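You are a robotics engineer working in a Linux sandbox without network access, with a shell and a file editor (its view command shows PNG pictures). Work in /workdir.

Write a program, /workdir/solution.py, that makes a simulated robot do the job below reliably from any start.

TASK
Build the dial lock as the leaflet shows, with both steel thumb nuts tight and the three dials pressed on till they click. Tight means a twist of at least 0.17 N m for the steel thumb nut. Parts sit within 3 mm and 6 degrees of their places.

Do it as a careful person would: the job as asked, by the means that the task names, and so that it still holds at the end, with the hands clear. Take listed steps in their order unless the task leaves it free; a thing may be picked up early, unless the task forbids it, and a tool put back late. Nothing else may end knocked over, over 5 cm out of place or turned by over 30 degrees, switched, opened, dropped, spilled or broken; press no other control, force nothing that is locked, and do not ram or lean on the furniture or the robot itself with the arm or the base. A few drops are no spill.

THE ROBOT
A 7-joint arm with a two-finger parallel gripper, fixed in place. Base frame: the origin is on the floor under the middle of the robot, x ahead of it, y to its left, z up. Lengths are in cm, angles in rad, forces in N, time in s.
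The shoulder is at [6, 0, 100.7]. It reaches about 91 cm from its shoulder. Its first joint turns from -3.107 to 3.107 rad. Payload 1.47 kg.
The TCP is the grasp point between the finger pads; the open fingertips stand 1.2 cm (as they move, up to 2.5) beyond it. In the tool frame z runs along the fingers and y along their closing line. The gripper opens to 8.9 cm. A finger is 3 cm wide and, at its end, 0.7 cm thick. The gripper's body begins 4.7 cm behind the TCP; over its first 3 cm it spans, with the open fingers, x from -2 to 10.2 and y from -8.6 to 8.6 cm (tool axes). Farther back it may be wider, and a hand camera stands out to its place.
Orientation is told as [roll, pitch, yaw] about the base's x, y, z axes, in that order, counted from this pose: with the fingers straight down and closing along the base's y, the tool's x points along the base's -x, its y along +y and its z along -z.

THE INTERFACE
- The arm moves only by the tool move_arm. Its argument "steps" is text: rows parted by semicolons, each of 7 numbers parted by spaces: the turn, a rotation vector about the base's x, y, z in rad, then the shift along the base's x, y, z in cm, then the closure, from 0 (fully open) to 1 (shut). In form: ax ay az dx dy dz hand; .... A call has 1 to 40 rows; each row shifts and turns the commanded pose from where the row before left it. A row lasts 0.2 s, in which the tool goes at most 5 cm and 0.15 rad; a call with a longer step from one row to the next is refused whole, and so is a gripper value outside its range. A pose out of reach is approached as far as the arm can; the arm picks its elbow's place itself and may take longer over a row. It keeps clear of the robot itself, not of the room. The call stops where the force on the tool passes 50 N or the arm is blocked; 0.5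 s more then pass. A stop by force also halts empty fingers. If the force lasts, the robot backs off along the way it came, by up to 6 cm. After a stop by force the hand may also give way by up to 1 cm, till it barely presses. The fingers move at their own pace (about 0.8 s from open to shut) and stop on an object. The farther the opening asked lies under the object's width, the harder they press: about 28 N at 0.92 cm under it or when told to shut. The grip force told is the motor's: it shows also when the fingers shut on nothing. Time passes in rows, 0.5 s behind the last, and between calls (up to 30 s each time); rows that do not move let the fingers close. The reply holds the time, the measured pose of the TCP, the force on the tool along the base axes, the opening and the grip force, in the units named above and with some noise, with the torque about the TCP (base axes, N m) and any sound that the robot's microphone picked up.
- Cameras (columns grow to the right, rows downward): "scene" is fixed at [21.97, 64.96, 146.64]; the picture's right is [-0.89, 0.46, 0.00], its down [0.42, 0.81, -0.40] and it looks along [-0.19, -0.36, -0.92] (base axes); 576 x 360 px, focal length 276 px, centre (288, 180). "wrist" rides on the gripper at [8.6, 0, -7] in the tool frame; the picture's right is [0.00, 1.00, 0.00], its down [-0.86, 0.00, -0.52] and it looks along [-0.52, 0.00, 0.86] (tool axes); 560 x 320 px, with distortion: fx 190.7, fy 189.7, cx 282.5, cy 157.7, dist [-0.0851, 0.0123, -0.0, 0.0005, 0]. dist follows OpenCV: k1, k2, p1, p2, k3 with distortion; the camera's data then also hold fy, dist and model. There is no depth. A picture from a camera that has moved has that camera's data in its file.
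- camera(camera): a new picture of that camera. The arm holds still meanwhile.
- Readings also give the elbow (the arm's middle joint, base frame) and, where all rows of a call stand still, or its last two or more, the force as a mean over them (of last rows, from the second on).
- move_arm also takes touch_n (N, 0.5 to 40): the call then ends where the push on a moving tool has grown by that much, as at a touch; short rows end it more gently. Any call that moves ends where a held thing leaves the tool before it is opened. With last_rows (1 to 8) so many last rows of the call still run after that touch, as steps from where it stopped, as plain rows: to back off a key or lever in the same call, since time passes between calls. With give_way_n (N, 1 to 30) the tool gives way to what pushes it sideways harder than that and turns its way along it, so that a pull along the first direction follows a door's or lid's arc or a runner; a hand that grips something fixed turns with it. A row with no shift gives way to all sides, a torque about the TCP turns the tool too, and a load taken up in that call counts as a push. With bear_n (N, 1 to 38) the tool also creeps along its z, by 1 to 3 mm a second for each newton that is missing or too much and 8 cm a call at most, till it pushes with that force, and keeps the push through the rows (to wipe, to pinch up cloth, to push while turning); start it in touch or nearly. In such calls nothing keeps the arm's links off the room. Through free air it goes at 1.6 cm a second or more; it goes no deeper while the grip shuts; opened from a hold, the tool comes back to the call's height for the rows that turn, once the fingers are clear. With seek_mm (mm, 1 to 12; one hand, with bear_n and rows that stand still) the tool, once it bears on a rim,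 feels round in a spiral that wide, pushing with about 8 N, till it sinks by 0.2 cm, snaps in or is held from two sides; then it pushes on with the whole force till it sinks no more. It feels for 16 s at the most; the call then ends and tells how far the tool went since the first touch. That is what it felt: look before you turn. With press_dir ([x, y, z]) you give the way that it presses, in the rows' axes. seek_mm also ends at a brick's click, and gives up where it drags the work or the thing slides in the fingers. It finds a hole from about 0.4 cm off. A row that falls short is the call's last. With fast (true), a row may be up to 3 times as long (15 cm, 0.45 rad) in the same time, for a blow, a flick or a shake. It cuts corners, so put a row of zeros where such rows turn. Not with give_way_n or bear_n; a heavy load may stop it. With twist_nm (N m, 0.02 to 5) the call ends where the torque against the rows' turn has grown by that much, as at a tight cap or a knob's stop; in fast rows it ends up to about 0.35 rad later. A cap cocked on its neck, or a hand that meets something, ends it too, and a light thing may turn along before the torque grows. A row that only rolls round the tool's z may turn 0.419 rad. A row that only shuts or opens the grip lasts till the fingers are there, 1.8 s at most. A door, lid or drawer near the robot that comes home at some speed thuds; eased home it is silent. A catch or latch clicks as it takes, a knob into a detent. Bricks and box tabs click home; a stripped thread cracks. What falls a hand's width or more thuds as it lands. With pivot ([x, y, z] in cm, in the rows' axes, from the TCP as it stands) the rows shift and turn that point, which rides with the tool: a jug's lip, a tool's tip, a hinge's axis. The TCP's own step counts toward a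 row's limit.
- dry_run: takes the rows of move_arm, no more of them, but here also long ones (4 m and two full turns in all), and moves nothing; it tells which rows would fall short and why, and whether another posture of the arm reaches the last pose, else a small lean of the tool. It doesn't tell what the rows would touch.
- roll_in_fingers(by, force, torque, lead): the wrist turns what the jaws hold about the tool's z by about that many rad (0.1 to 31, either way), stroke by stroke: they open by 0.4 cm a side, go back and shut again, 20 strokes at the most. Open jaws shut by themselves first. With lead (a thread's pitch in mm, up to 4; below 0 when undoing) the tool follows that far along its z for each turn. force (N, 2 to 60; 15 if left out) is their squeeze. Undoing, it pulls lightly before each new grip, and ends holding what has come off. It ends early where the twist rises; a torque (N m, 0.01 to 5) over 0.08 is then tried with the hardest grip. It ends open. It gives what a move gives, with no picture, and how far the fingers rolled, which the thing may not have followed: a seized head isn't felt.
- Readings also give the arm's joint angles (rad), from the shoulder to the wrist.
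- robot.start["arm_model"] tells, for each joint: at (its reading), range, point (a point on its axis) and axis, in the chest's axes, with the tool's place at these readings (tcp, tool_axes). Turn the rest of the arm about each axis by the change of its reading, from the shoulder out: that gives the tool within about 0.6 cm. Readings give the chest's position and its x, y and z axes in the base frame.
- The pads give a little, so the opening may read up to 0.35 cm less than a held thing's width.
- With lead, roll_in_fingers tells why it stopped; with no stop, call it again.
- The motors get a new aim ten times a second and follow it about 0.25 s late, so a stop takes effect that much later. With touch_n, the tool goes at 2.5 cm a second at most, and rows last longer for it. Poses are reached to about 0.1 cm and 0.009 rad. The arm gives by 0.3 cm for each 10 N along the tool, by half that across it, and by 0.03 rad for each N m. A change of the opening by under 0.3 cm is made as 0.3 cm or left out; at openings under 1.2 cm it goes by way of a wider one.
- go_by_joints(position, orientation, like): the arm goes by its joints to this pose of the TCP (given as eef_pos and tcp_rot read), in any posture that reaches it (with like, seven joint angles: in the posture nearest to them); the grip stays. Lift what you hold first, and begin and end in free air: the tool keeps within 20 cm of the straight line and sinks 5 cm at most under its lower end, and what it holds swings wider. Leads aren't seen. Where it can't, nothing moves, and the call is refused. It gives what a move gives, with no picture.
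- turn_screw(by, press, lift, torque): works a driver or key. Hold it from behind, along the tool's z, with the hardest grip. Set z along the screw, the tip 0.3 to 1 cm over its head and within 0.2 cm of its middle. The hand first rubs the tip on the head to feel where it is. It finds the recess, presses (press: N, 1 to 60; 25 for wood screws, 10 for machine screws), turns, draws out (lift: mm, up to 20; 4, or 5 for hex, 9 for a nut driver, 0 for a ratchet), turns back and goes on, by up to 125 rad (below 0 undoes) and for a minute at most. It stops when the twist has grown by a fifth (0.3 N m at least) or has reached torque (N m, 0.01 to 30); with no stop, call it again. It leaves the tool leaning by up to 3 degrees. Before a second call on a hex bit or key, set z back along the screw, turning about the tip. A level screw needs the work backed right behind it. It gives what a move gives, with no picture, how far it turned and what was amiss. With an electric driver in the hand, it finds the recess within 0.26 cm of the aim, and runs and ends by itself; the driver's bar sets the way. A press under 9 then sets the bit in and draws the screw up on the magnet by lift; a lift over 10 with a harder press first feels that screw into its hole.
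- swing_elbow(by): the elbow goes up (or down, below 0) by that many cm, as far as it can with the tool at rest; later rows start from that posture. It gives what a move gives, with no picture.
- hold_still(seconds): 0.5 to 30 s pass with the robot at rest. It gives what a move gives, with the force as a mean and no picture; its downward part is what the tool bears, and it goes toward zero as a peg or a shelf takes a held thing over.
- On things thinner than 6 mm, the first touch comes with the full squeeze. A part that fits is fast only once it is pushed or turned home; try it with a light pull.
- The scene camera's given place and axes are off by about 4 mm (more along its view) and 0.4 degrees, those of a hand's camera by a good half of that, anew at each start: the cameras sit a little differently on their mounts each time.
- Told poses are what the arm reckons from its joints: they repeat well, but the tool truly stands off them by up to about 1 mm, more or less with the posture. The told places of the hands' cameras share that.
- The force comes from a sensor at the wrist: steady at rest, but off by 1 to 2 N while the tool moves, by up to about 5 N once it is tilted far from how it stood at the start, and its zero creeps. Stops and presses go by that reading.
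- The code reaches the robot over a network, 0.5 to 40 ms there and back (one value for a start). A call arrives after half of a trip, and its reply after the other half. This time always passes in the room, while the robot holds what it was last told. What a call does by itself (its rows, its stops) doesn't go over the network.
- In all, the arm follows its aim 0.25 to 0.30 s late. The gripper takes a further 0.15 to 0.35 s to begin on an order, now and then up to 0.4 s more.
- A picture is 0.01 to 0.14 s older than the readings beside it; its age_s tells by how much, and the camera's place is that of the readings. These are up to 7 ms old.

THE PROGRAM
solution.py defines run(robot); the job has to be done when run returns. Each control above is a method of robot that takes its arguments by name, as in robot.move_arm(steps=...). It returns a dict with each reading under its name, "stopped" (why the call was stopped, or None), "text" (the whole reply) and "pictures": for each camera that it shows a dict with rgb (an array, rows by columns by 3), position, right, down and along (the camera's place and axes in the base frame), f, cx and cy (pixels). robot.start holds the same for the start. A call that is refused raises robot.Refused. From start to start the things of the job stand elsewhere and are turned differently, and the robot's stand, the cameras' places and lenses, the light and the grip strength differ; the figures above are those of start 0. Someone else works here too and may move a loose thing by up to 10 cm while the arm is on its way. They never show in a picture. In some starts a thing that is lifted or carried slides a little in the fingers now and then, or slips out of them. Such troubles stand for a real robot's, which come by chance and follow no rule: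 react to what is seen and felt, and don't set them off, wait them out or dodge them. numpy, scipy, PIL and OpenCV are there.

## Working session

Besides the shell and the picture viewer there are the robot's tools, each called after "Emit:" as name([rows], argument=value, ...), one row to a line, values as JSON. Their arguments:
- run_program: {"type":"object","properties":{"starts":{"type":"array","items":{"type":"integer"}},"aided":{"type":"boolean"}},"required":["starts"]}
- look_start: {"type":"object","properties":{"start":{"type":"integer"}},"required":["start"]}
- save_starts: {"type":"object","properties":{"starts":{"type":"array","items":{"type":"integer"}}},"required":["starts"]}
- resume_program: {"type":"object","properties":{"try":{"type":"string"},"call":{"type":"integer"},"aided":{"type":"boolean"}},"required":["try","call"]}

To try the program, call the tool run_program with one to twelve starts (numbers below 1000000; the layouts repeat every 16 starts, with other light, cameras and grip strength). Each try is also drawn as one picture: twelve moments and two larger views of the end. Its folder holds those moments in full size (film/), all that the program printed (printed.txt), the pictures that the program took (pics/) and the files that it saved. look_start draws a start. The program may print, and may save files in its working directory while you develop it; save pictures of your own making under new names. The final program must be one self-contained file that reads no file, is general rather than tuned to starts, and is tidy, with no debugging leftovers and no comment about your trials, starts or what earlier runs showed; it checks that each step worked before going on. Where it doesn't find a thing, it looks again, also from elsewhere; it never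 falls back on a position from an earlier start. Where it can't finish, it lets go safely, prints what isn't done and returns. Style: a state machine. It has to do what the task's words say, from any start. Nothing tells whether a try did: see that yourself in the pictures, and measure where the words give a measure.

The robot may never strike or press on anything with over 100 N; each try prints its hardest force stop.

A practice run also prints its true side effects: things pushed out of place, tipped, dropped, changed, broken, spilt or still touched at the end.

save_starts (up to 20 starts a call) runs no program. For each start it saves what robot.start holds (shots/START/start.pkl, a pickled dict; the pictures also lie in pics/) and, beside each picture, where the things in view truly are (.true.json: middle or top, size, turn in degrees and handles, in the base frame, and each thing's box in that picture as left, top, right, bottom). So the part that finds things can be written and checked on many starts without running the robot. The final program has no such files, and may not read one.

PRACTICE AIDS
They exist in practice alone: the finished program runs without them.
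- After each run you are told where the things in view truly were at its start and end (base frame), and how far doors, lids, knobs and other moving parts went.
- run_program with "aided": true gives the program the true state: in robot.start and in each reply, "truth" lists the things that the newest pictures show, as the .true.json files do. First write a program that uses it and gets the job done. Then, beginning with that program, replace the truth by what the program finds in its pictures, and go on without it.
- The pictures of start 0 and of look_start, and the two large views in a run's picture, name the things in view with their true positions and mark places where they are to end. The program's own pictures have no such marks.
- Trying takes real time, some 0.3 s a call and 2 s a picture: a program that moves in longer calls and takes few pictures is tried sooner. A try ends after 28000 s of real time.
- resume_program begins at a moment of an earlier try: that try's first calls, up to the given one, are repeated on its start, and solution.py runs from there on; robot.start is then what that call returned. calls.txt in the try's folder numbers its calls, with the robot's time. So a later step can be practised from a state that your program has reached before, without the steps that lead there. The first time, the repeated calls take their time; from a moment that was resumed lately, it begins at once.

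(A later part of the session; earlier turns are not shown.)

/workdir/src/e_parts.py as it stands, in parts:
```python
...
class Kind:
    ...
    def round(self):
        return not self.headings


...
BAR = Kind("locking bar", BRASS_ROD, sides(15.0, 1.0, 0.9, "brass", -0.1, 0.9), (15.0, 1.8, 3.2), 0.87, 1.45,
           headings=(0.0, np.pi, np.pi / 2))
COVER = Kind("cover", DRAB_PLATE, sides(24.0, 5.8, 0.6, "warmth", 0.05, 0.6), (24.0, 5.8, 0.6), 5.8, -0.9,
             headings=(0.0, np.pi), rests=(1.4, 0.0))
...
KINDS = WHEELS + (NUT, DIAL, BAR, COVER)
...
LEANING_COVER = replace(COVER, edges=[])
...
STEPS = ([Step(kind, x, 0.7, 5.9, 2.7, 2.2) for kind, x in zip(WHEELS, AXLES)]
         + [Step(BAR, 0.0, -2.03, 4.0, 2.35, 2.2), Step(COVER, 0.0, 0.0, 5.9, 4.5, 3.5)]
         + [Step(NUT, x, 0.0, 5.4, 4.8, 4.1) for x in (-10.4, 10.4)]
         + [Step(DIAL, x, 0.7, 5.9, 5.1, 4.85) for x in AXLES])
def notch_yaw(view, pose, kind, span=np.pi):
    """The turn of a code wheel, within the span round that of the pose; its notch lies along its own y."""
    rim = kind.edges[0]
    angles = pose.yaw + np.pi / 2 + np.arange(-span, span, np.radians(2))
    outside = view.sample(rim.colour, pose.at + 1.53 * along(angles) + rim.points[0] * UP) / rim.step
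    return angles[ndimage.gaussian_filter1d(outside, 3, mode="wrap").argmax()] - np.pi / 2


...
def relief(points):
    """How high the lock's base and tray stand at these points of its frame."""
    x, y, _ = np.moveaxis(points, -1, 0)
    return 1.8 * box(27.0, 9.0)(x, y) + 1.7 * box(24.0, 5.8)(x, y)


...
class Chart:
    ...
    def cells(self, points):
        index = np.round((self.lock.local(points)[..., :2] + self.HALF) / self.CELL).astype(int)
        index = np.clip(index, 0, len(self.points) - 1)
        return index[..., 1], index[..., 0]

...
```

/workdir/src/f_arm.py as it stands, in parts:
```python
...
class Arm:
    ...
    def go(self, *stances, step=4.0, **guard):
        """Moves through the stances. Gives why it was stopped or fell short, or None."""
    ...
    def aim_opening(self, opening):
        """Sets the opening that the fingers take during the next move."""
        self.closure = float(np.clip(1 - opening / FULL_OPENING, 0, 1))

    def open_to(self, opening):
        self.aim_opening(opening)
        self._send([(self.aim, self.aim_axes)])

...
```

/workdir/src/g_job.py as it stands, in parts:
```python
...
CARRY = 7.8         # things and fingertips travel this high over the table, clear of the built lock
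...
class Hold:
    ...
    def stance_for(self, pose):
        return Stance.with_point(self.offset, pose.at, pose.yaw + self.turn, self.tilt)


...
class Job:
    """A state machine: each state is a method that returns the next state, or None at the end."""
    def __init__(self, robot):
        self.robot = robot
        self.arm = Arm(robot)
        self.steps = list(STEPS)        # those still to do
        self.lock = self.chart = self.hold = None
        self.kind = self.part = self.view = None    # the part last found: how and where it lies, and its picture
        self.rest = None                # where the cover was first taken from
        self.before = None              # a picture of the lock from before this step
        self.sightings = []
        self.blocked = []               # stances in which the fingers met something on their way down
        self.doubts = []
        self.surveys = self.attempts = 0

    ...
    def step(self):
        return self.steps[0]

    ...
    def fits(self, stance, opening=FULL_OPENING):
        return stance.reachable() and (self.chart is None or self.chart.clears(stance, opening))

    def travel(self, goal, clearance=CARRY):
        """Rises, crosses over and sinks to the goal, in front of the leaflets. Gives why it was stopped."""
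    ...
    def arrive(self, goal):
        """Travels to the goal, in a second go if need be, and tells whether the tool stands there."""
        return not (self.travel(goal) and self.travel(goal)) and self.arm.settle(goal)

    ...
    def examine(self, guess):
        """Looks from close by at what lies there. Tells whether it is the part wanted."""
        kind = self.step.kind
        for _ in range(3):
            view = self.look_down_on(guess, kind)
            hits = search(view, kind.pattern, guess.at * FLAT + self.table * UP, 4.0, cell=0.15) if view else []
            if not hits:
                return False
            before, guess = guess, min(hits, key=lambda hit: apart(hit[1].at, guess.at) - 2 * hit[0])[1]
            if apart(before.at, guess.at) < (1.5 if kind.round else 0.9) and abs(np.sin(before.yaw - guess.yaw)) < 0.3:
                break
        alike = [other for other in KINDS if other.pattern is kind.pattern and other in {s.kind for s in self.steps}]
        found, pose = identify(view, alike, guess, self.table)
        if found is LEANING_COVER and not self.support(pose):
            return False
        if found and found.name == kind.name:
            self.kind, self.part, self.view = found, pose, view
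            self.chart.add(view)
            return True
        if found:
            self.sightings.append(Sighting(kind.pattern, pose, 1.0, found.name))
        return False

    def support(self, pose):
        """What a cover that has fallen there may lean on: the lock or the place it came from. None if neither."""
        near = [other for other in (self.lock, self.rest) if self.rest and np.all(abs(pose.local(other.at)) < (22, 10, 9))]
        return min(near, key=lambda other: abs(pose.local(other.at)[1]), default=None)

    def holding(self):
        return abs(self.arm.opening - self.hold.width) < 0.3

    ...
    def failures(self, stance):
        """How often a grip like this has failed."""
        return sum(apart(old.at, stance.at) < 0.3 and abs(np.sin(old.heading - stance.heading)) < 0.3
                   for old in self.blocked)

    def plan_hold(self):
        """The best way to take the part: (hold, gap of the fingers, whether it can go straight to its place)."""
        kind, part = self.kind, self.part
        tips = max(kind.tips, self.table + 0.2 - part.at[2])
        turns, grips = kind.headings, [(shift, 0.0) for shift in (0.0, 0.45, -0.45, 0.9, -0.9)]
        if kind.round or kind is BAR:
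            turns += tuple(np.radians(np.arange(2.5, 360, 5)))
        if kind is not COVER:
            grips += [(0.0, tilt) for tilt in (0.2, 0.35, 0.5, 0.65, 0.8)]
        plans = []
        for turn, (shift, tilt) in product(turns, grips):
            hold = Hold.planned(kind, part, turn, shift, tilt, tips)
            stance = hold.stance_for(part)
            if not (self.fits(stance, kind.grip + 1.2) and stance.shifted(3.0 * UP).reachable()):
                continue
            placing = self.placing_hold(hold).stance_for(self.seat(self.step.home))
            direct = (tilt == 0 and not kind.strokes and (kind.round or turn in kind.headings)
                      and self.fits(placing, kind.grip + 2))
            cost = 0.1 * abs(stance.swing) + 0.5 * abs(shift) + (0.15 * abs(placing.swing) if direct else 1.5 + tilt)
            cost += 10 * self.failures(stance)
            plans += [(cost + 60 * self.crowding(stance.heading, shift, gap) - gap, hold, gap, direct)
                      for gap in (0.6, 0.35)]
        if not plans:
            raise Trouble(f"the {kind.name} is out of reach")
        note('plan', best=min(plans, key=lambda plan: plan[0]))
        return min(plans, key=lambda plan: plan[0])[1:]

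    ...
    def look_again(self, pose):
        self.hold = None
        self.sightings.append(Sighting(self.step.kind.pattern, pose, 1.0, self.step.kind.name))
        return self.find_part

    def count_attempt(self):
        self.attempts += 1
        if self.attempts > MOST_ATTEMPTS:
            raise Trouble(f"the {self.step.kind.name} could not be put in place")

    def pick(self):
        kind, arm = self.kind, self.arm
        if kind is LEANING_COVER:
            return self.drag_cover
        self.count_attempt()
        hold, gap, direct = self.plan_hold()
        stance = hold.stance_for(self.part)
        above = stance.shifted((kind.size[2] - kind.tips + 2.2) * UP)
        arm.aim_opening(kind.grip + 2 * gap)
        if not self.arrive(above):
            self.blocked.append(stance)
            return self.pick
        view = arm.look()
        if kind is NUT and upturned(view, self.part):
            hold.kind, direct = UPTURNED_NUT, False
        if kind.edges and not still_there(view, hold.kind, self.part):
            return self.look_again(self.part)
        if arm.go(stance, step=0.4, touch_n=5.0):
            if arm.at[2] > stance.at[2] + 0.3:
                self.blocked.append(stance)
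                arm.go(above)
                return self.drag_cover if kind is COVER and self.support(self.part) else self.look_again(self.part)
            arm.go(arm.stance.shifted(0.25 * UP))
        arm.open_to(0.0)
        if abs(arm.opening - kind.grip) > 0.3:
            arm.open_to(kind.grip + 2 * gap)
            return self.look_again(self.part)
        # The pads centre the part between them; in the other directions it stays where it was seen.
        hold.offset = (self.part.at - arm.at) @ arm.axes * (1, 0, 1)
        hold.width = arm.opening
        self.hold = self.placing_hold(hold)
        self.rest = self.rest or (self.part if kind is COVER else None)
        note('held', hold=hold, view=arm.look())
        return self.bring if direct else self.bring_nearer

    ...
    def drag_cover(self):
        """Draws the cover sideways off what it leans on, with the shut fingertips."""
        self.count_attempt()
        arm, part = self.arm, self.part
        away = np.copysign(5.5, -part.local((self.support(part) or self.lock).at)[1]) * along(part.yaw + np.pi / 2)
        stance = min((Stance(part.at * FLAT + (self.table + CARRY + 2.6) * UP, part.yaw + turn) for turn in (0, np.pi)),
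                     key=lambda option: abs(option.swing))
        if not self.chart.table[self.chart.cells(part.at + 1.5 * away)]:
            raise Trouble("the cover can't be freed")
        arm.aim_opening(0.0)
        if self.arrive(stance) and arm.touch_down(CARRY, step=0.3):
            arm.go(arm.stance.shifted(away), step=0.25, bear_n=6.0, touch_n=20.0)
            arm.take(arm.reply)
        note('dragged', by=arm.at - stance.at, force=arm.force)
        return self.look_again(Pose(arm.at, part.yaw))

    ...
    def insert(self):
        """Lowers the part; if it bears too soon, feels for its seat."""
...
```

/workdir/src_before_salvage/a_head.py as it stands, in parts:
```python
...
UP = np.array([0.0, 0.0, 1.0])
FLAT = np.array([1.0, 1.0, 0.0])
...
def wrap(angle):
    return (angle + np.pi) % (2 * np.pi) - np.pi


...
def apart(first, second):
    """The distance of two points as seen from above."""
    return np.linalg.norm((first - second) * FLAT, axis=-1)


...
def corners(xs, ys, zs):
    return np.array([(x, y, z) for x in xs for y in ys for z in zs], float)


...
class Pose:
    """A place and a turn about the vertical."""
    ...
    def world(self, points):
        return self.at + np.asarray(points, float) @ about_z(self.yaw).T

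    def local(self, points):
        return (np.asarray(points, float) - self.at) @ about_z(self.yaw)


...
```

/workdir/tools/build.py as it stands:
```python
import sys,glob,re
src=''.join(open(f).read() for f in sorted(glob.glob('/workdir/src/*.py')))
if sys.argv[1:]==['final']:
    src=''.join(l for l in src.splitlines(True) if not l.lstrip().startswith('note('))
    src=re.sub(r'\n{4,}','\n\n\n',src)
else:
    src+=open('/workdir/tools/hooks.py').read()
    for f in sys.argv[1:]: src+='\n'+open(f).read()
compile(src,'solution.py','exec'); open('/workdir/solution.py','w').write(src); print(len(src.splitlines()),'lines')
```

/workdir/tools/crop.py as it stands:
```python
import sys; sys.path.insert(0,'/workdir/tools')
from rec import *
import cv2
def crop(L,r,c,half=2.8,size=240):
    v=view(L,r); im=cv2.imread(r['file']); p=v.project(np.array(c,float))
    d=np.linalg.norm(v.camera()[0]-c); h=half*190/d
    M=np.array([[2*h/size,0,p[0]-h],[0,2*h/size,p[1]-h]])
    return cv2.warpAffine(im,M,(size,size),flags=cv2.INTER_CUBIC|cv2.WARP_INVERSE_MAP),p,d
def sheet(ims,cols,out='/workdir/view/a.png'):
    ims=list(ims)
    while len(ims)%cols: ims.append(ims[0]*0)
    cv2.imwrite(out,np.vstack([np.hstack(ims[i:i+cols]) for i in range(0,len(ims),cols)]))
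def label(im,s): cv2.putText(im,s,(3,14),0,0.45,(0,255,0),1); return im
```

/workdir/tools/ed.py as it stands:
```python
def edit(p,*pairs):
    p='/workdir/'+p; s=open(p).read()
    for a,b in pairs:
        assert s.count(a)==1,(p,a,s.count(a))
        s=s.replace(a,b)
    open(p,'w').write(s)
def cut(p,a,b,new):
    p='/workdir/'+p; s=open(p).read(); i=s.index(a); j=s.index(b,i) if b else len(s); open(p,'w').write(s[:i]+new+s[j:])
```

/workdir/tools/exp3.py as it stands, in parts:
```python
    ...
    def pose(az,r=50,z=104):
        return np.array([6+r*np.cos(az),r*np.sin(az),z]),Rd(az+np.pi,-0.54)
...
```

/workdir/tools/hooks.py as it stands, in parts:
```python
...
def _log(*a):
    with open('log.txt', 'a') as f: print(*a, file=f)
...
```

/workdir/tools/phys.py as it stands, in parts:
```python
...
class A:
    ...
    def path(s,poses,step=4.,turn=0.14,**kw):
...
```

View /workdir/view/a.png

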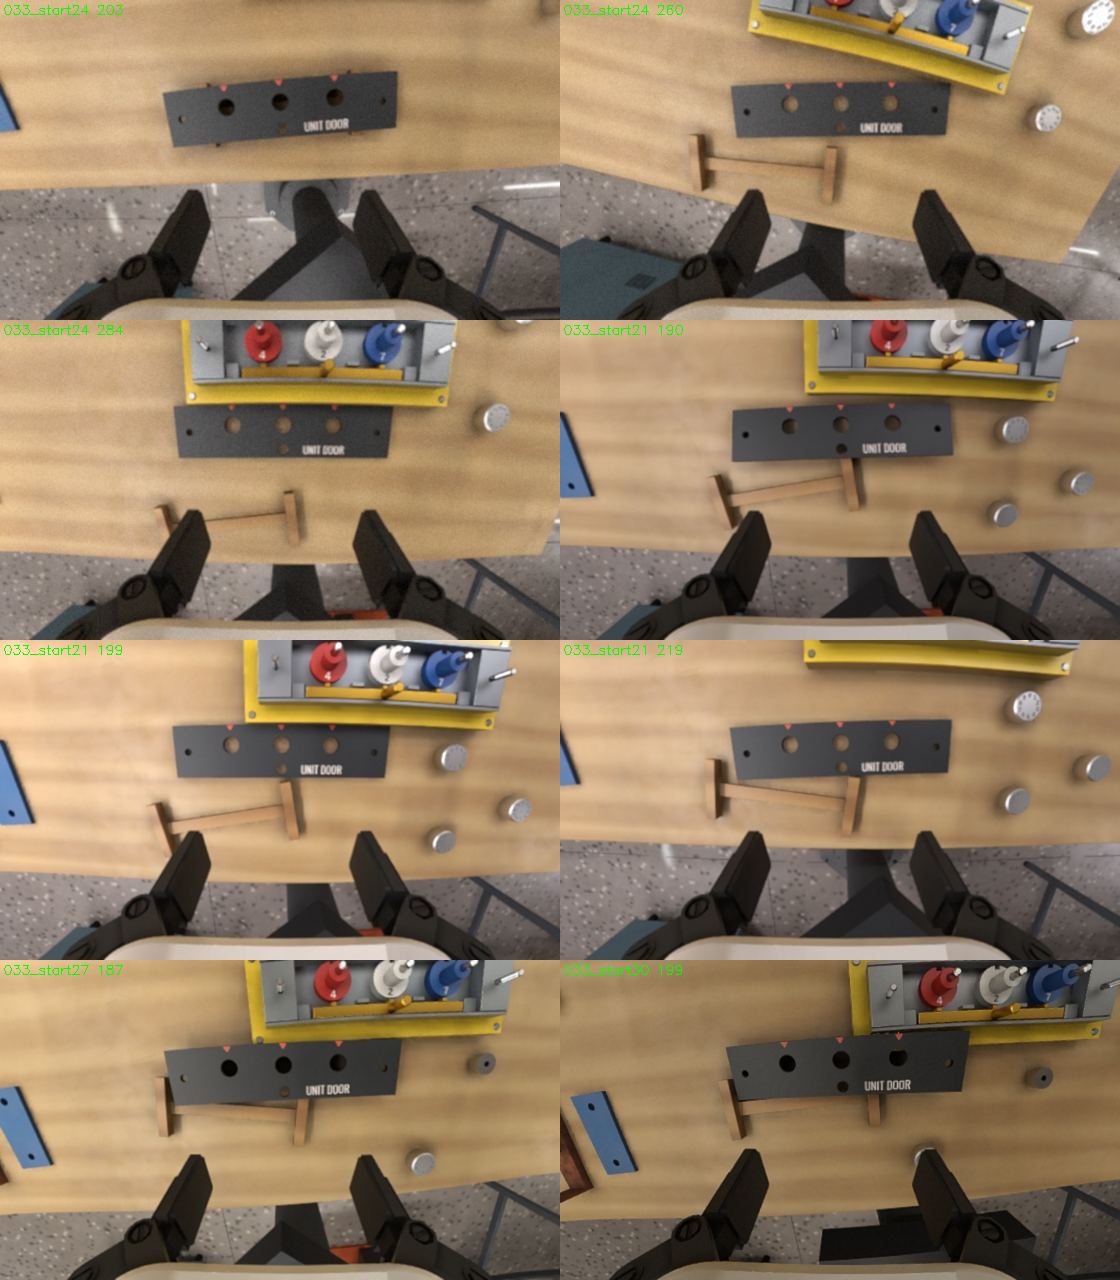

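```bash
cd /workdir && cp -r src src_before_shift && python3 - <<'E'
import sys; sys.path.insert(0,'tools')
from ed import *
p='src/g_job.py'
edit(p,
("        self.rest = None                # where the cover was first taken from\n",""),
("        self.blocked = []               # stances in which the fingers met something on their way down\n",
 "        self.tried = []                 # stances in which a grip has been tried\n"),
("        if found is LEANING_COVER and not self.support(pose):\n","        if found is LEANING_COVER and not self.attempts:\n"),
('''    def support(self, pose):
        """What a cover that has fallen there may lean on: the lock or the place it came from. None if neither."""
        near = [other for other in (self.lock, self.rest) if self.rest and np.all(abs(pose.local(other.at)) < (22, 10, 9))]
        return min(near, key=lambda other: abs(pose.local(other.at)[1]), default=None)

''',''),
('''        """How often a grip like this has failed."""
        return sum(apart(old.at, stance.at) < 0.3 and abs(np.sin(old.heading - stance.heading)) < 0.3
                   for old in self.blocked)
''','''        """How often a grip like this has been tried."""
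        return sum(apart(old.at, stance.at) < 0.3 and abs(np.sin(old.heading - stance.heading)) < 0.3
                   for old in self.tried)

    def hemmed_in(self):
        """Whether the cover lies so close along the lock that a finger fits nowhere beside it."""
        beside = self.lock.local(self.part.world(corners((-8.0, 8.0), (-4.3, 4.3), [0.0])))
        return self.step.kind is COVER and np.all(relief(beside).reshape(2, 2).any(axis=1))
'''),
('''        turns, grips = kind.headings, [(shift, 0.0) for shift in (0.0, 0.45, -0.45, 0.9, -0.9)]
        if kind.round or kind is BAR:
            turns += tuple(np.radians(np.arange(2.5, 360, 5)))
        if kind is not COVER:
            grips += [(0.0, tilt) for tilt in (0.2, 0.35, 0.5, 0.65, 0.8)]
''','''        turns = kind.headings
        if kind.round or kind is BAR:
            turns += tuple(np.radians(np.arange(2.5, 360, 5)))
        if self.step.kind is COVER:
            grips = [(shift, 0.0) for shift in np.linspace(-10, 10, 11)]
        else:
            grips = [(shift, 0.0) for shift in (0.0, 0.45, -0.45, 0.9, -0.9)]
            grips += [(0.0, tilt) for tilt in (0.2, 0.35, 0.5, 0.65, 0.8)]
'''),
('''            direct = (tilt == 0 and not kind.strokes and (kind.round or turn in kind.headings)
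                      and self.fits(placing, kind.grip + 2))
''','''            direct = (kind in KINDS and tilt == 0 and abs(shift) < 2.5 and (kind.round or turn in kind.headings)
                      and self.fits(placing, kind.grip + 2))
'''),
('''        if kind is LEANING_COVER:
            return self.drag_cover
        self.count_attempt()
        hold, gap, direct = self.plan_hold()
        stance = hold.stance_for(self.part)
''','''        if self.hemmed_in():
            return self.drag_cover
        self.count_attempt()
        hold, gap, direct = self.plan_hold()
        stance = hold.stance_for(self.part)
        self.tried.append(stance)
'''),
('''        if not self.arrive(above):
            self.blocked.append(stance)
            return self.pick
''','''        if not self.arrive(above):
            return self.pick
'''),
('''                self.blocked.append(stance)
                arm.go(above)
                return self.drag_cover if kind is COVER and self.support(self.part) else self.look_again(self.part)
''','''                arm.go(above)
                return self.look_again(self.part)
'''),
("        self.rest = self.rest or (self.part if kind is COVER else None)\n",""),
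('''        """Draws the cover sideways off what it leans on, with the shut fingertips."""''','''        """Draws the cover sideways away from the lock, with the shut fingertips."""'''),
("np.copysign(5.5, -part.local((self.support(part) or self.lock).at)[1])","np.copysign(3.5, -part.local(self.lock.at)[1])"),
("self.chart.cells(part.at + 1.5 * away)","self.chart.cells(part.at + 2 * away)"),
("        self.blocked.append(stance)\n        arm.aim_opening(opening)","        self.tried.append(stance)\n        arm.aim_opening(opening)"),
)
E
grep -n "blocked\|support\|self.rest" src/*.py; grep -n "placed\|turn_wheel" runs/033_start21/log.txt | head -5 | cut -c1-200; cat runs/033_start21/printed.txt | tail; cat tools/t_notch.py
```

```text
26:   placed share=0.820 off=[-0.042  0.039  0.   ]  TRUE red code wheel d=[ 0.04 -0.02  3.49] yaw -49.0 tilt 0
46:   placed share=0.840 off=[-0.03  -0.044  0.   ]  TRUE white code wheel d=[ 0.06 -0.04  3.49] yaw -44.0 tilt 0
57:   placed share=0.840 off=[0.044 0.026 0.   ]  TRUE blue code wheel d=[0.15 0.01 3.49] yaw -46.0 tilt 0
69:   placed share=0.738 off=[-0.096  0.128  0.   ]  TRUE locking bar d=[0.05 0.29 3.79] yaw -45.0 tilt 0
169:   placed share=0.938 off=[0.041 0.091 0.   ]  TRUE black lock cover d=[0.13 0.02 3.79] yaw -45.0 tilt 0
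The dial lock is built.
import sys; sys.path.insert(0,'/workdir/tools')
from crop import *
import os,re,collections,pickle
L=lib(); G=collections.defaultdict(list)
runs=[os.path.basename(d) for a in sys.argv[1:] for d in sorted(glob.glob('/workdir/runs/%s*'%a)) if os.path.exists(d+'/rec.pkl')]
for run in runs:
    try: R=load(run)
    except Exception: continue
    lock=None; last=None
    for r in R:
        for t,k in r['notes']:
            if t=='lock': lock=L.Pose(*k['pose'])
            if t=='placed' and r['truth'] and 'wheel' in r['state'][1] and k.get('share',1)>.35:
                st=L.STEPS[10-r['state'][2]]
                v=view(L,r); seat=L.Pose(lock.world((st.x,st.y,st.home)),lock.yaw)
                p,s=L.fit(v,seat,L.OUTLINES[st.kind]); T=[t for t in r['truth'] if t['name']==st.kind.name][0]
                G[st.kind.name].append((np.degrees(L.wrap(L.notch_yaw(v,p,st.kind,1.2)-np.radians(T['yaw']))),run))
for k,v in G.items():
    a=np.array([x[0] for x in v]); print(k,len(a),np.round(np.percentile(a,[0,5,50,95,100]),1),np.round(a.std(),1),[(round(x[0]),x[1]) for x in v if abs(x[0])>3])
```

```bash
cd /workdir && python3 - <<'E'
import sys; sys.path.insert(0,'tools')
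from ed import *
edit('src/e_parts.py',("np.arange(-span, span, np.radians(2))","np.arange(-span, span, np.radians(1))"),("gaussian_filter1d(outside, 3, mode","gaussian_filter1d(outside, 6, mode"))
E
cat > tools/dropcover.py <<'E'
# dev: only the cover; it is let fall twice on its way
_bring=Job.bring; _seen=[]; _init=Job.__init__
def _i(j,r): _init(j,r); j.steps=[STEPS[4]]
Job.__init__=_i
def _drop(j):
    if len(_seen)>=2: return _bring(j)
    _seen.append(j.hold.origin); rng=np.random.default_rng(int(abs(j.lock.at.sum())*1000)+len(_seen))
    a=_seen[0]; f=rng.uniform(.05,.4) if len(_seen)==1 else rng.uniform(.4,.75)
    p=Pose((a.at+f*(j.lock.at-a.at))*FLAT+(j.table+CARRY)*UP,j.lock.yaw+(1-f)*wrap(a.yaw-j.lock.yaw))
    j.travel(j.hold.stance_for(p))
    if j.holding(): j.arm.open_to(j.hold.width+2.5)
    _log('## let fall',j.step.kind.name,np.round(j.lock.local(p.at),1)); j.attempts=1
    return j.dropped
_drop.__name__='bring'; Job.bring=_drop
E
python3 tools/build.py tools/dropcover.py
```

```text
1479 lines
```

Emit:
run_program(starts=[21,24,27,30,0,2,3,7], aided=true)

```text
start 21: the program ran to its end; ended at 485 s after 270 calls; force stops 0; side effects: none; picture: runs/034_start21/film.png
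truly, at the start (base frame, cm): red code wheel middle [36.6, 34.4, 75.3], turned -156.0 degrees; white code wheel middle [34.0, 60.6, 75.3], turned 126.0 degrees; blue code wheel middle [26.2, 69.4, 75.3], turned -18.0 degrees; locking bar middle [46.1, 49.1, 75.6], turned 137.0 degrees; black lock cover middle [19.3, 43.7, 75.7], turned -35.0 degrees; number dial middle [46.7, 18.3, 74.8], turned -180.0 degrees; number dial middle [36.7, 22.3, 74.8], turned 119.0 degrees; number dial middle [43.4, 30.5, 74.8], turned -40.0 degrees; steel thumb nut middle [65.9, 37.1, 74.7], turned 137.0 degrees; steel thumb nut middle [64.7, 27.6, 74.7], turned 172.0 degrees; cover rest middle [19.3, 43.7, 74.7], turned -35.0 degrees
truly, at the end (base frame, cm): red code wheel middle [8.7, 16.9, 5.9], turned 179.0 degrees; white code wheel middle [34.0, 60.6, 75.3], turned 126.0 degrees; blue code wheel middle [26.2, 69.4, 75.3], turned -18.0 degrees; locking bar middle [46.1, 49.1, 75.6], turned 137.0 degrees; black lock cover middle [12.3, 60.2, 74.6], turned -50.0 degrees; number dial middle [46.7, 18.3, 74.8], turned -180.0 degrees; number dial middle [36.7, 22.3, 74.8], turned 119.0 degrees; number dial middle [43.4, 30.5, 74.8], turned -40.0 degrees; steel thumb nut middle [65.9, 37.1, 74.7], turned 137.0 degrees; steel thumb nut middle [64.7, 27.6, 74.7], turned 172.0 degrees; cover rest middle [18.4, 43.7, 74.7], turned -40.0 degrees
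Stopped: the cover could not be put in place
Not done: the cover at X = +0.0 cm

start 24: the program ran to its end; ended at 303 s after 188 calls; force stops 0; side effects: none; picture: runs/034_start24/film.png
truly, at the start (base frame, cm): red code wheel middle [26.8, 65.8, 75.3], turned -157.0 degrees; white code wheel middle [41.3, 31.4, 75.3], turned -32.0 degrees; blue code wheel middle [15.2, 64.4, 75.3], turned 49.0 degrees; locking bar middle [55.8, 13.8, 75.6], turned 56.0 degrees; black lock cover middle [23.0, 38.6, 75.7], turned -43.0 degrees; number dial middle [39.0, 56.0, 74.8], turned 111.0 degrees; number dial middle [52.6, 24.7, 74.8], turned 27.0 degrees; number dial middle [61.0, 32.0, 74.8], turned 90.0 degrees; steel thumb nut middle [58.5, 42.5, 74.7], turned 109.0 degrees; steel thumb nut middle [64.2, 36.5, 74.7], turned 20.0 degrees; cover rest middle [23.0, 38.6, 74.7], turned -43.0 degrees; leaflet middle [67.5, 55.1, 87.3], turned -46.0 degrees
truly, at the end (base frame, cm): red code wheel middle [26.8, 65.8, 75.3], turned -157.0 degrees; white code wheel middle [46.1, 25.8, 75.3], turned -16.0 degrees; blue code wheel middle [15.2, 64.4, 75.3], turned 49.0 degrees; locking bar middle [55.8, 13.8, 75.6], turned 56.0 degrees; black lock cover middle [42.1, 42.8, 77.8], turned -45.0 degrees; number dial middle [39.0, 56.0, 74.8], turned 111.0 degrees; number dial middle [52.6, 24.7, 74.8], turned 27.0 degrees; number dial middle [61.0, 32.0, 74.8], turned 90.0 degrees; steel thumb nut middle [58.5, 42.5, 74.7], turned 109.0 degrees; steel thumb nut middle [64.2, 36.5, 74.7], turned 20.0 degrees; cover rest middle [23.2, 38.8, 74.7], turned -42.0 degrees
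The dial lock is built.

start 27: the program ran to its end; ended at 298 s after 170 calls; force stops 0; side effects: none; picture: runs/034_start27/film.png
truly, at the start (base frame, cm): red code wheel middle [24.1, 61.5, 75.3], turned -27.0 degrees; white code wheel middle [54.7, 45.1, 75.3], turned 106.0 degrees; blue code wheel middle [41.7, 27.4, 75.3], turned -60.0 degrees; locking bar middle [57.5, 7.1, 75.6], turned 95.0 degrees; black lock cover middle [29.2, 39.9, 75.7], turned -54.0 degrees; number dial middle [71.8, 16.1, 74.8], turned -160.0 degrees; number dial middle [39.3, 17.7, 74.8], turned -13.0 degrees; number dial middle [58.6, 34.9, 74.8], turned -34.0 degrees; steel thumb nut middle [52.6, 21.2, 74.7], turned 97.0 degrees; steel thumb nut middle [69.9, 23.0, 74.7], turned 114.0 degrees
truly, at the end (base frame, cm): red code wheel middle [24.1, 61.5, 75.3], turned -27.0 degrees; white code wheel middle [54.7, 45.1, 75.3], turned 106.0 degrees; blue code wheel middle [35.1, 23.4, 75.3], turned -130.0 degrees; locking bar middle [57.5, 7.1, 75.6], turned 95.0 degrees; black lock cover middle [49.2, 35.7, 77.8], turned -45.0 degrees; number dial middle [71.8, 16.1, 74.8], turned -160.0 degrees; number dial middle [38.9, 17.4, 74.8], turned -16.0 degrees; number dial middle [58.6, 34.9, 74.8], turned -34.0 degrees; steel thumb nut middle [52.6, 21.2, 74.7], turned 97.0 degrees; steel thumb nut middle [69.9, 23.0, 74.7], turned 114.0 degrees; cover rest middle [29.6, 40.1, 74.7], turned -51.0 degrees
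The dial lock is built.

start 30: the program ran to its end; ended at 249 s after 148 calls; force stops 0; side effects: none; picture: runs/034_start30/film.png
truly, at the start (base frame, cm): red code wheel middle [43.2, -1.2, 75.3], turned 64.0 degrees; white code wheel middle [57.1, 21.1, 75.3], turned 74.0 degrees; blue code wheel middle [57.3, -0.2, 75.3], turned 11.0 degrees; locking bar middle [32.2, -22.7, 75.6], turned 32.0 degrees; black lock cover middle [40.9, 20.3, 75.7], turned -90.0 degrees; number dial middle [44.8, -21.6, 74.8], turned -49.0 degrees; number dial middle [32.9, 6.4, 74.8], turned -46.0 degrees; number dial middle [52.3, -21.5, 74.8], turned -150.0 degrees; steel thumb nut middle [41.4, -7.4, 74.7], turned 38.0 degrees; steel thumb nut middle [57.4, -7.8, 74.7], turned 170.0 degrees; leaflet middle [77.0, -4.5, 87.3], turned -74.0 degrees; cover rest middle [40.9, 20.3, 74.7], turned -90.0 degrees
truly, at the end (base frame, cm): red code wheel middle [43.2, -1.3, 75.3], turned 64.0 degrees; white code wheel middle [57.1, 21.1, 75.3], turned 74.0 degrees; blue code wheel middle [57.3, -0.2, 75.3], turned 11.0 degrees; locking bar middle [32.2, -22.7, 75.6], turned 32.0 degrees; black lock cover middle [50.0, 0.5, 77.8], turned -90.0 degrees; number dial middle [44.8, -21.6, 74.8], turned -49.0 degrees; number dial middle [32.9, 6.4, 74.8], turned -46.0 degrees; number dial middle [52.3, -21.5, 74.8], turned -150.0 degrees; steel thumb nut middle [41.4, -7.4, 74.7], turned 38.0 degrees; steel thumb nut middle [57.4, -7.8, 74.7], turned 170.0 degrees; cover rest middle [40.7, 20.6, 74.7], turned -92.0 degrees; leaflet middle [77.0, -4.5, 87.3], turned -74.0 degrees
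The dial lock is built.

start 0: the program ran to its end; ended at 275 s after 162 calls; force stops 0; side effects: none; picture: runs/034_start0/film.png
truly, at the start (base frame, cm): red code wheel middle [21.4, 58.2, 75.3], turned 46.0 degrees; white code wheel middle [35.3, 66.2, 75.3], turned 151.0 degrees; blue code wheel middle [26.0, 69.4, 75.3], turned -88.0 degrees; locking bar middle [47.9, 33.2, 75.6], turned 141.0 degrees; black lock cover middle [29.6, 39.4, 75.7], turned -34.0 degrees; number dial middle [49.2, 20.7, 74.8], turned 32.0 degrees; number dial middle [68.8, 37.2, 74.8], turned 52.0 degrees; number dial middle [60.8, 23.2, 74.8], turned 39.0 degrees; steel thumb nut middle [48.8, 55.7, 74.7], turned 70.0 degrees; steel thumb nut middle [60.6, 43.4, 74.7], turned 157.0 degrees; blue latch cover middle [4.2, 72.1, 74.2], turned -42.0 degrees
truly, at the end (base frame, cm): red code wheel middle [21.4, 58.2, 75.3], turned 46.0 degrees; white code wheel middle [35.3, 66.2, 75.3], turned 151.0 degrees; blue code wheel middle [26.0, 69.4, 75.3], turned -88.0 degrees; locking bar middle [47.9, 33.2, 75.6], turned 141.0 degrees; black lock cover middle [45.7, 46.3, 77.8], turned -45.0 degrees; number dial middle [49.2, 20.7, 74.8], turned 32.0 degrees; number dial middle [68.8, 37.2, 74.8], turned 52.0 degrees; number dial middle [60.8, 23.2, 74.8], turned 39.0 degrees; steel thumb nut middle [48.8, 55.7, 74.7], turned 70.0 degrees; steel thumb nut middle [60.6, 43.4, 74.7], turned 157.0 degrees; cover rest middle [29.8, 39.7, 74.7], turned -34.0 degrees
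The dial lock is built.

start 2: the program ran to its end; ended at 433 s after 240 calls; force stops 0; side effects: none; picture: runs/034_start2/film.png
truly, at the start (base frame, cm): red code wheel middle [37.5, 66.1, 75.3], turned -95.0 degrees; white code wheel middle [23.8, 48.3, 75.3], turned 154.0 degrees; blue code wheel middle [39.2, 51.0, 75.3], turned -151.0 degrees; locking bar middle [60.6, 9.9, 75.6], turned -136.0 degrees; black lock cover middle [22.2, 30.5, 75.7], turned -40.0 degrees; number dial middle [45.9, 14.0, 74.8], turned -53.0 degrees; number dial middle [37.9, 12.4, 74.8], turned -123.0 degrees; number dial middle [60.5, 20.2, 74.8], turned 172.0 degrees; steel thumb nut middle [35.7, 33.7, 74.7], turned 120.0 degrees; steel thumb nut middle [48.9, 37.8, 74.7], turned -129.0 degrees; blue latch cover middle [0.7, 61.5, 74.2], turned -42.0 degrees; rusty slide bolt middle [-3.2, 68.2, 75.8], turned 43.0 degrees; cover rest middle [22.2, 30.5, 74.7], turned -40.0 degrees
truly, at the end (base frame, cm): red code wheel middle [37.5, 66.1, 75.3], turned -95.0 degrees; white code wheel middle [23.8, 48.3, 75.3], turned 154.0 degrees; blue code wheel middle [39.0, 51.3, 75.3], turned -149.0 degrees; locking bar middle [60.6, 9.9, 75.6], turned -136.0 degrees; black lock cover middle [50.0, 42.7, 74.3], turned -33.0 degrees; number dial middle [45.9, 14.0, 74.8], turned -53.0 degrees; number dial middle [37.9, 12.4, 74.8], turned -123.0 degrees; number dial middle [60.5, 20.2, 74.8], turned 172.0 degrees; steel thumb nut middle [35.8, 33.7, 74.7], turned 120.0 degrees; steel thumb nut middle [48.8, 37.8, 74.7], turned -131.0 degrees; cover rest middle [22.2, 30.5, 74.7], turned -40.0 degrees
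Stopped: the cover could not be put in place
Not done: the cover at X = +0.0 cm

start 3: the program ran to its end; ended at 430 s after 235 calls; force stops 0; side effects: none; picture: runs/034_start3/film.png
truly, at the start (base frame, cm): red code wheel middle [48.5, 12.7, 75.3], turned -124.0 degrees; white code wheel middle [57.7, -2.3, 75.3], turned 62.0 degrees; blue code wheel middle [43.6, -12.9, 75.3], turned 112.0 degrees; locking bar middle [39.3, -32.6, 75.6], turned -71.0 degrees; black lock cover middle [30.9, -1.7, 75.7], turned -92.0 degrees; number dial middle [33.0, -19.5, 74.8], turned -26.0 degrees; number dial middle [49.2, -26.2, 74.8], turned -71.0 degrees; number dial middle [32.3, -39.9, 74.8], turned -66.0 degrees; steel thumb nut middle [57.2, -17.7, 74.7], turned 47.0 degrees; steel thumb nut middle [32.5, -28.5, 74.7], turned -19.0 degrees; cover rest middle [30.9, -1.7, 74.7], turned -92.0 degrees; blue latch cover middle [39.0, 38.0, 74.2], turned -87.0 degrees; rusty slide bolt middle [41.0, 45.5, 75.8], turned -2.0 degrees; brass thumb nut middle [56.0, 39.0, 74.7], turned -90.0 degrees
truly, at the end (base frame, cm): red code wheel middle [48.5, 12.7, 75.3], turned -124.0 degrees; white code wheel middle [57.7, -2.3, 75.3], turned 62.0 degrees; blue code wheel middle [43.6, -12.9, 75.3], turned 112.0 degrees; locking bar middle [39.3, -32.6, 75.6], turned -71.0 degrees; black lock cover middle [50.0, -9.4, 77.8], turned -90.0 degrees; number dial middle [33.0, -19.5, 74.8], turned -26.0 degrees; number dial middle [49.2, -26.2, 74.8], turned -71.0 degrees; number dial middle [32.3, -39.9, 74.8], turned -66.0 degrees; steel thumb nut middle [57.2, -17.7, 74.7], turned 47.0 degrees; steel thumb nut middle [32.5, -28.5,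 74.7], turned -19.0 degrees; cover rest middle [30.9, -1.7, 74.7], turned -92.0 degrees
The dial lock is built.

start 7: the program ran to its end; ended at 292 s after 177 calls; force stops 0; side effects: none; picture: runs/034_start7/film.png
truly, at the start (base frame, cm): red code wheel middle [34.1, 48.7, 75.3], turned 122.0 degrees; white code wheel middle [21.9, 66.1, 75.3], turned 37.0 degrees; blue code wheel middle [14.5, 65.2, 75.3], turned -134.0 degrees; locking bar middle [40.1, 35.8, 75.6], turned -30.0 degrees; black lock cover middle [20.8, 47.3, 75.7], turned -47.0 degrees; number dial middle [46.6, 57.2, 74.8], turned -36.0 degrees; number dial middle [56.2, 21.1, 74.8], turned -19.0 degrees; number dial middle [75.8, 43.7, 74.8], turned 151.0 degrees; steel thumb nut middle [45.2, 25.1, 74.7], turned 57.0 degrees; steel thumb nut middle [56.7, 32.7, 74.7], turned 44.0 degrees; cover rest middle [20.8, 47.3, 74.7], turned -47.0 degrees
truly, at the end (base frame, cm): red code wheel middle [33.5, 49.1, 75.3], turned 147.0 degrees; white code wheel middle [21.9, 66.1, 75.3], turned 37.0 degrees; blue code wheel middle [14.5, 65.2, 75.3], turned -134.0 degrees; locking bar middle [39.4, 34.7, 75.6], turned -26.0 degrees; black lock cover middle [42.1, 49.8, 77.8], turned -45.0 degrees; number dial middle [46.6, 57.2, 74.8], turned -36.0 degrees; number dial middle [56.2, 21.1, 74.8], turned -19.0 degrees; number dial middle [75.8, 43.7, 74.8], turned 151.0 degrees; steel thumb nut middle [45.2, 25.1, 74.7], turned 57.0 degrees; steel thumb nut middle [56.7, 32.7, 74.7], turned 44.0 degrees; cover rest middle [19.3, 45.7, 74.7], turned -48.0 degrees
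The dial lock is built.
```

```bash
cd /workdir && for s in 21 2; do echo "=== $s"; grep -E "^== |let fall|dragged|stray|lying|measure |way |Stopped|#.*touch|plan|spot|heard" runs/034_start$s/log.txt | sed 's/move_arm //; s/Pose//g' | cut -c1-170 | sed -n 8,62p; done
```

```text
=== 21
## let fall cover [-15.8 -14.5   7.8]
== [63 t92] dropped cover 1
== [66 t97] find_stray cover 1
   stray None TRUE []
== [68 t101] find_part cover 1
   measure kind=cover pose=([20.02 43.1  75.4 ],146.0) share=0.938  TRUE black lock cover d=[-0.06 -0.05  0.3 ] yaw -34.0 tilt 0
   way shown=(0.000,0.598) 
== [70 t103] pick cover 1
   plan best=(-0.248,Hold([0.   0.   1.23] turn 180 tilt 0.00 w 0.00),0.600,True) 
     #80 {} [36.25, 43.05, 82.99] F [0.2, 0.0, 0.2] w 8.23 | heard: thud
## let fall cover [-4.3 -3.9  7.8]
== [80 t121] dropped cover 1
     #81 {} [35.15, 41.38, 94.07] F [0.2, -0.1, -0.4] w 8.84 | heard: thud
== [83 t125] find_stray cover 1
   stray ([-7.2, -8.1, 1.1], 174) TRUE [([-4.1, -9.9, 1.1], -12, 163)]
   lying hits=((1.000,cover,([32.22 38.64 74.  ],120.0)),(1.000,cover,([32.12 38.74 74.  ],120.0)),(1.000,cover,([32.12 38.84 74.  ],120.0))) 
== [89 t134] drag_cover cover 1
     #96 {'touch_n': 4.0} [31.25, 42.27, 77.7] F [0.4, 0.8, 1.0] w 0.0 | stopped in row 25: touch (line)
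   dragged by=[-2.561 -2.032 -6.499] force=[2.2 1.1 6.3] 
== [97 t156] find_part cover 1
   lying hits=((1.000,cover,([30.16 37.21 74.  ],122.5))) 
== [102 t163] pick cover 1
   plan best=(1.014,Hold([0.   0.   2.33] turn 0 tilt 0.00 w 0.00),0.600,False) 
== [113 t182] bring_nearer cover 1
   spot pose=([17.27 58.72 74.  ],10.4) swing=0.371 
== [113 t182] set_down cover 1
     #117 {'touch_n': 3.0} [17.21, 58.63, 76.35] F [0.2, 0.3, 0.4] w 5.75 | stopped in row 21: touch (line)
== [118 t195] find_part cover 1
   measure kind=cover pose=([17.4 58.7 74. ],11.5) share=1.000 
   way shown=(0.000,0.000) 
   lying hits=((1.000,cover,([17.52 58.72 74.  ],12.5))) 
== [121 t200] pick cover 1
   plan best=(1.016,Hold([0.   0.   2.33] turn 0 tilt 0.00 w 0.00),0.600,False) 
== [128 t214] bring_nearer cover 1
   spot pose=([19.04 48.46 74.  ],29.1) swing=0.771 
== [128 t214] set_down cover 1
     #130 {'touch_n': 3.0} [19.0, 48.45, 77.27] F [0.6, 0.4, -0.8] w 5.8 | stopped in row 11: touch (line)
== [131 t222] find_part cover 1
   lying hits=((1.000,cover,([17.44 47.66 74.  ],27.5)),(1.000,cover,([17.54 47.66 74.  ],25.0)),(1.000,cover,([17.64 47.66 74.  ],25.0))) 
== [134 t227] pick cover 1
   plan best=(1.983,Hold([-2.    0.    2.33] turn 0 tilt 0.00 w 0.00),0.600,False) 
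== [143 t244] bring_nearer cover 1
   spot pose=([17.27 56.6  74.  ],32.9) swing=0.771 
== [143 t244] set_down cover 1
     #145 {'touch_n': 3.0} [18.93, 57.58, 77.07] F [0.4, 0.4, 0.7] w 5.84 | stopped in row 14: touch (line)
== [146 t252] find_part cover 1
   lying hits=((1.000,cover,([18.12 57.55 74.  ],30.0)),(1.000,cover,([18.22 57.65 74.  ],30.0)),(1.000,cover,([18.32 57.65 74.  ],30.0))) 
== [153 t261] pick cover 1
   plan best=(0.984,Hold([0.   0.   2.33] turn 0 tilt 0.00 w 0.00),0.600,False) 
== [164 t279] bring_nearer cover 1
   spot pose=([ 7.72 61.9  74.  ],42.6) swing=0.771 
== [164 t279] set_down cover 1
     #166 {'touch_n': 3.0} [7.65, 61.91, 76.35] F [-0.1, -0.4, 0.8] w 5.84 | stopped in row 22: touch (line)
== [167 t289] find_part cover 1
   measure kind=cover pose=([ 7.89 61.96 74.  ],43.7) share=0.950  TRUE black lock cover d=[ 0.11 -0.05  0.3 ] yaw -136.0 tilt 180
=== 2
## let fall cover [ -7.9 -13.6   7.8]
== [49 t71] dropped cover 1
== [54 t78] find_stray cover 1
   stray ([-6.2, -8.7, 1.1], -178) TRUE []
   measure kind=cover pose=([29.12 33.65 73.99],139.9) share=0.925  TRUE black lock cover d=[-0.02  0.05  0.31] yaw -40.0 tilt 0
   way shown=(0.000,0.540) 
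== [60 t87] pick cover 1
   plan best=(-0.217,Hold([0.   0.   2.33] turn 180 tilt 0.00 w 0.00),0.600,True) 
## let fall cover [-4.5 -7.8  7.8]
== [74 t107] dropped cover 1
== [78 t113] find_stray cover 1
   stray ([-5.0, -8.3, 1.1], 179) TRUE [([-4.5, -9.5, 1.0], -3, 14)]
   lying hits=((1.000,cover,([32.13 32.28 73.99],130.0))) 
== [84 t121] pick cover 1
   plan best=(2.283,Hold([-2.    0.    2.33] turn 0 tilt 0.00 w 0.00),0.600,False) 
     #93 {'touch_n': 5.0} [30.89, 33.77, 76.98] F [-0.1, -0.1, 0.2] w 6.95 | stopped in row 10: touch (line)
== [94 t140] find_part cover 1
   lying hits=((1.000,cover,([32.23 32.18 73.99],130.0)),(1.000,cover,([32.13 32.28 73.99],130.0)),(1.000,cover,([32.03 32.38 73.99],130.0))) 
== [97 t145] pick cover 1
   plan best=(3.279,Hold([-4.    0.    2.33] turn 0 tilt 0.00 w 0.00),0.350,False) 
== [106 t161] bring_nearer cover 1
   spot pose=([14.44 50.1  74.  ],57.5) swing=1.171 
== [106 t161] set_down cover 1
     #109 {'touch_n': 3.0} [16.57, 53.5, 76.41] F [0.1, 0.2, 0.4] w 5.71 | stopped in row 21: touch (line)
== [110 t173] find_part cover 1
   measure kind=cover pose=([14.51 50.12 73.99],58.0) share=0.900  TRUE black lock cover d=[ 0.03 -0.09  0.31] yaw -122.0 tilt 0
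   way shown=(0.000,0.479) 
== [113 t178] pick cover 1
   plan best=(-0.325,Hold([0.   0.   2.33] turn 180 tilt 0.00 w 0.00),0.600,True) 
== [130 t205] dropped cover 1
== [133 t210] find_stray cover 1
   stray ([0.3, 0.8, 4.6], 180) TRUE [([-0.1, 1.0, 6.0], 0, 52)]
== [135 t213] drag_cover cover 1
     #143 {'touch_n': 4.0} [42.9, 36.0, 82.4] F [-0.4, -0.1, 1.0] w 0.0 | stopped in row 9: touch (line)
   dragged by=[ 2.503  2.5   -4.799] force=[0.  0.2 0.3] 
== [144 t230] find_part cover 1
   measure kind=cover pose=([42.78 35.25 75.39],134.9) share=0.500 
   lying hits=((0.650,cover,([42.09 34.15 73.99],135.0)),(0.620,cover,([41.49 37.55 73.99],137.5)),(0.600,cover,([43.59 35.55 73.99],135.0))) 
== [149 t237] pick cover 1
== [149 t237] drag_cover cover 1
     #157 {'touch_n': 4.0} [42.11, 34.15, 79.43] F [0.1, -0.3, 1.4] w 0.0 | stopped in row 19: touch (line)
     #158 {'bear_n': 6.0, 'touch_n': 20.0} [41.44, 33.53, 79.29] F [1.1, 1.1, 0.2] w 0.0 | stopped in row 11: touch (line)
   dragged by=[-0.65  -0.62  -5.099] force=[1.1 1.1 0.2] 
== [158 t259] find_part cover 1
   measure kind=cover pose=([41.34 36.15 75.39],135.0) share=0.500 
   lying hits=((0.590,cover,([41.79 37.43 73.99],135.0)),(0.570,cover,([40.39 35.93 73.99],135.0)),(0.560,cover,([42.39 33.93 73.99],135.0))) 
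== [163 t266] pick cover 1
== [163 t266] drag_cover cover 1
     #169 {'touch_n': 4.0} [41.81, 37.43, 82.39] F [-0.3, -0.2, 0.7] w 0.0 | stopped in row 9: touch (line)
   dragged by=[ 2.52   2.54  -4.939] force=[ 0.5 -0.2  0.3] 
== [170 t285] find_part cover 1
   measure kind=cover pose=([41.59 36.47 75.39],134.9) share=0.500 
   lying hits=((0.620,cover,([40.26 36.02 73.99],135.0)),(0.580,cover,([41.76 37.42 73.99],135.0)),(0.560,cover,([43.76 35.42 73.99],135.0))) 
== [175 t293] pick cover 1
== [175 t293] drag_cover cover 1
```

```bash
cd /workdir && awk '/== \[113 /{f=1} /== \[135 /{f=0} f' runs/034_start2/log.txt | cut -c1-220; sed -n '/^12[0-9] /p;/^130 /p' runs/034_start2/joints.txt | cut -c1-150; python3 tools/summ.py 034 | cut -c1-400
```

```text
== [113 t178] pick cover 1
   plan best=(-0.325,Hold([0.   0.   2.33] turn 180 tilt 0.00 w 0.00),0.600,True) 
   hover moved=[0.    0.001 0.   ] share=0.962 turn=-0.001 
   held hold=Hold([ 0.08 -0.    2.31] turn 180 tilt 0.00 w 5.80)  TRUE black lock cover d=[0.11 0.07 2.  ] yaw -122.0 tilt 0
     #124 move_arm {} [41.99, 35.47, 83.82] F [0.0, -0.2, 0.6] w 3.28 | stopped in row 9: the held thing left the tool
== [130 t205] dropped cover 1
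   dropped 
== [133 t210] find_stray cover 1
   blob size=6887 
   stray ([0.3, 0.8, 4.6], 180) TRUE [([-0.1, 1.0, 6.0], 0, 52)]
120 move_ pick 1 t189.8 r 50.75 z 76.30 az 1.403 [ 1.58  0.45 -0.18  2.09  0.14  0.61  0.29] [  7.  18. 125.]
121 move_ pick 1 t191.7 r 50.75 z 76.30 az 1.403 [ 1.58  0.45 -0.18  2.09  0.14  0.61  0.29] [  7.  18. 125.]
123 move_ bring 1 t195.3 r 48.22 z 84.38 az 1.052 [ 1.25  0.21 -0.2   2.16  0.06  0.77 -0.75] [ 11.  10. 128.]
124 move_ bring 1 t197.7 r 50.53 z 83.82 az 0.778 [ 1.02  0.3  -0.25  2.07  0.1   0.78 -1.65] [ 14.  11. 127.]
125 move_ bring 1 t199.1 r 50.98 z 84.72 az 0.778 [ 1.02  0.29 -0.25  2.06  0.1   0.8  -1.64] [ 14.  10. 127.]
126 move_ bring 1 t200.2 r 51.04 z 84.76 az 0.778 [ 1.01  0.29 -0.25  2.05  0.1   0.8  -1.65] [ 14.  10. 127.]
127 move_ bring 1 t201.4 r 51.06 z 84.73 az 0.779 [ 1.02  0.29 -0.25  2.06  0.1   0.79 -1.63] [ 14.  11. 127.]
128 move_ bring 1 t202.6 r 51.06 z 84.68 az 0.779 [ 1.    0.29 -0.24  2.06  0.1   0.79 -1.66] [ 14.  11. 127.]
129 move_ bring 1 t203.7 r 50.91 z 84.57 az 0.779 [ 1.01  0.29 -0.24  2.06  0.09  0.8  -1.63] [ 14.  10. 127.]
130 move_ bring 1 t204.9 r 50.94 z 84.54 az 0.778 [ 1.    0.29 -0.24  2.06  0.1   0.79 -1.66] [ 14.  11. 127.]
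034_start0 picks 6 turns [] push [] | dropped:cover1@69 find_stray:cover1@72 dropped:cover1@85 find_stray:cover1@88 set_down:cover1@131
034_start2 picks 13 turns [] push [] | dropped:cover1@49 find_stray:cover1@54 dropped:cover1@74 find_stray:cover1@78 set_down:cover1@106 LEFT dropped:cover1@130 find_stray:cover1@133 drag_cover:cover1@135x9
034_start21 picks 13 turns [] push [] | dropped:cover1@63 find_stray:cover1@66 HEARD@#80 heard: thud dropped:cover1@80 HEARD@#81 heard: thud find_stray:cover1@83 drag_cover:cover1@89 set_down:cover1@113x9
034_start24 picks 8 turns [] push [] | dropped:cover1@72 find_stray:cover1@75 dropped:cover1@89 find_stray:cover1@92 set_down:cover1@155
034_start27 picks 5 turns [] push [] | dropped:cover1@71 find_stray:cover1@74 set_down:cover1@86 dropped:cover1@104 find_stray:cover1@107 drag_cover:cover1@113 set_down:cover1@137
034_start3 picks 4 turns [] push [] | survey:cover1@82x3 dropped:cover1@170 find_stray:cover1@170 dropped:cover1@186 find_stray:cover1@186 set_down:cover1@202
034_start30 picks 4 turns [] push [] | dropped:cover1@47 find_stray:cover1@50 drag_cover:cover1@56 dropped:cover1@83 find_stray:cover1@86 drag_cover:cover1@90 set_down:cover1@116
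034_start7 picks 5 turns [] push [] | dropped:cover1@73 find_stray:cover1@76 set_down:cover1@93 dropped:cover1@109 find_stray:cover1@112 drag_cover:cover1@119
```

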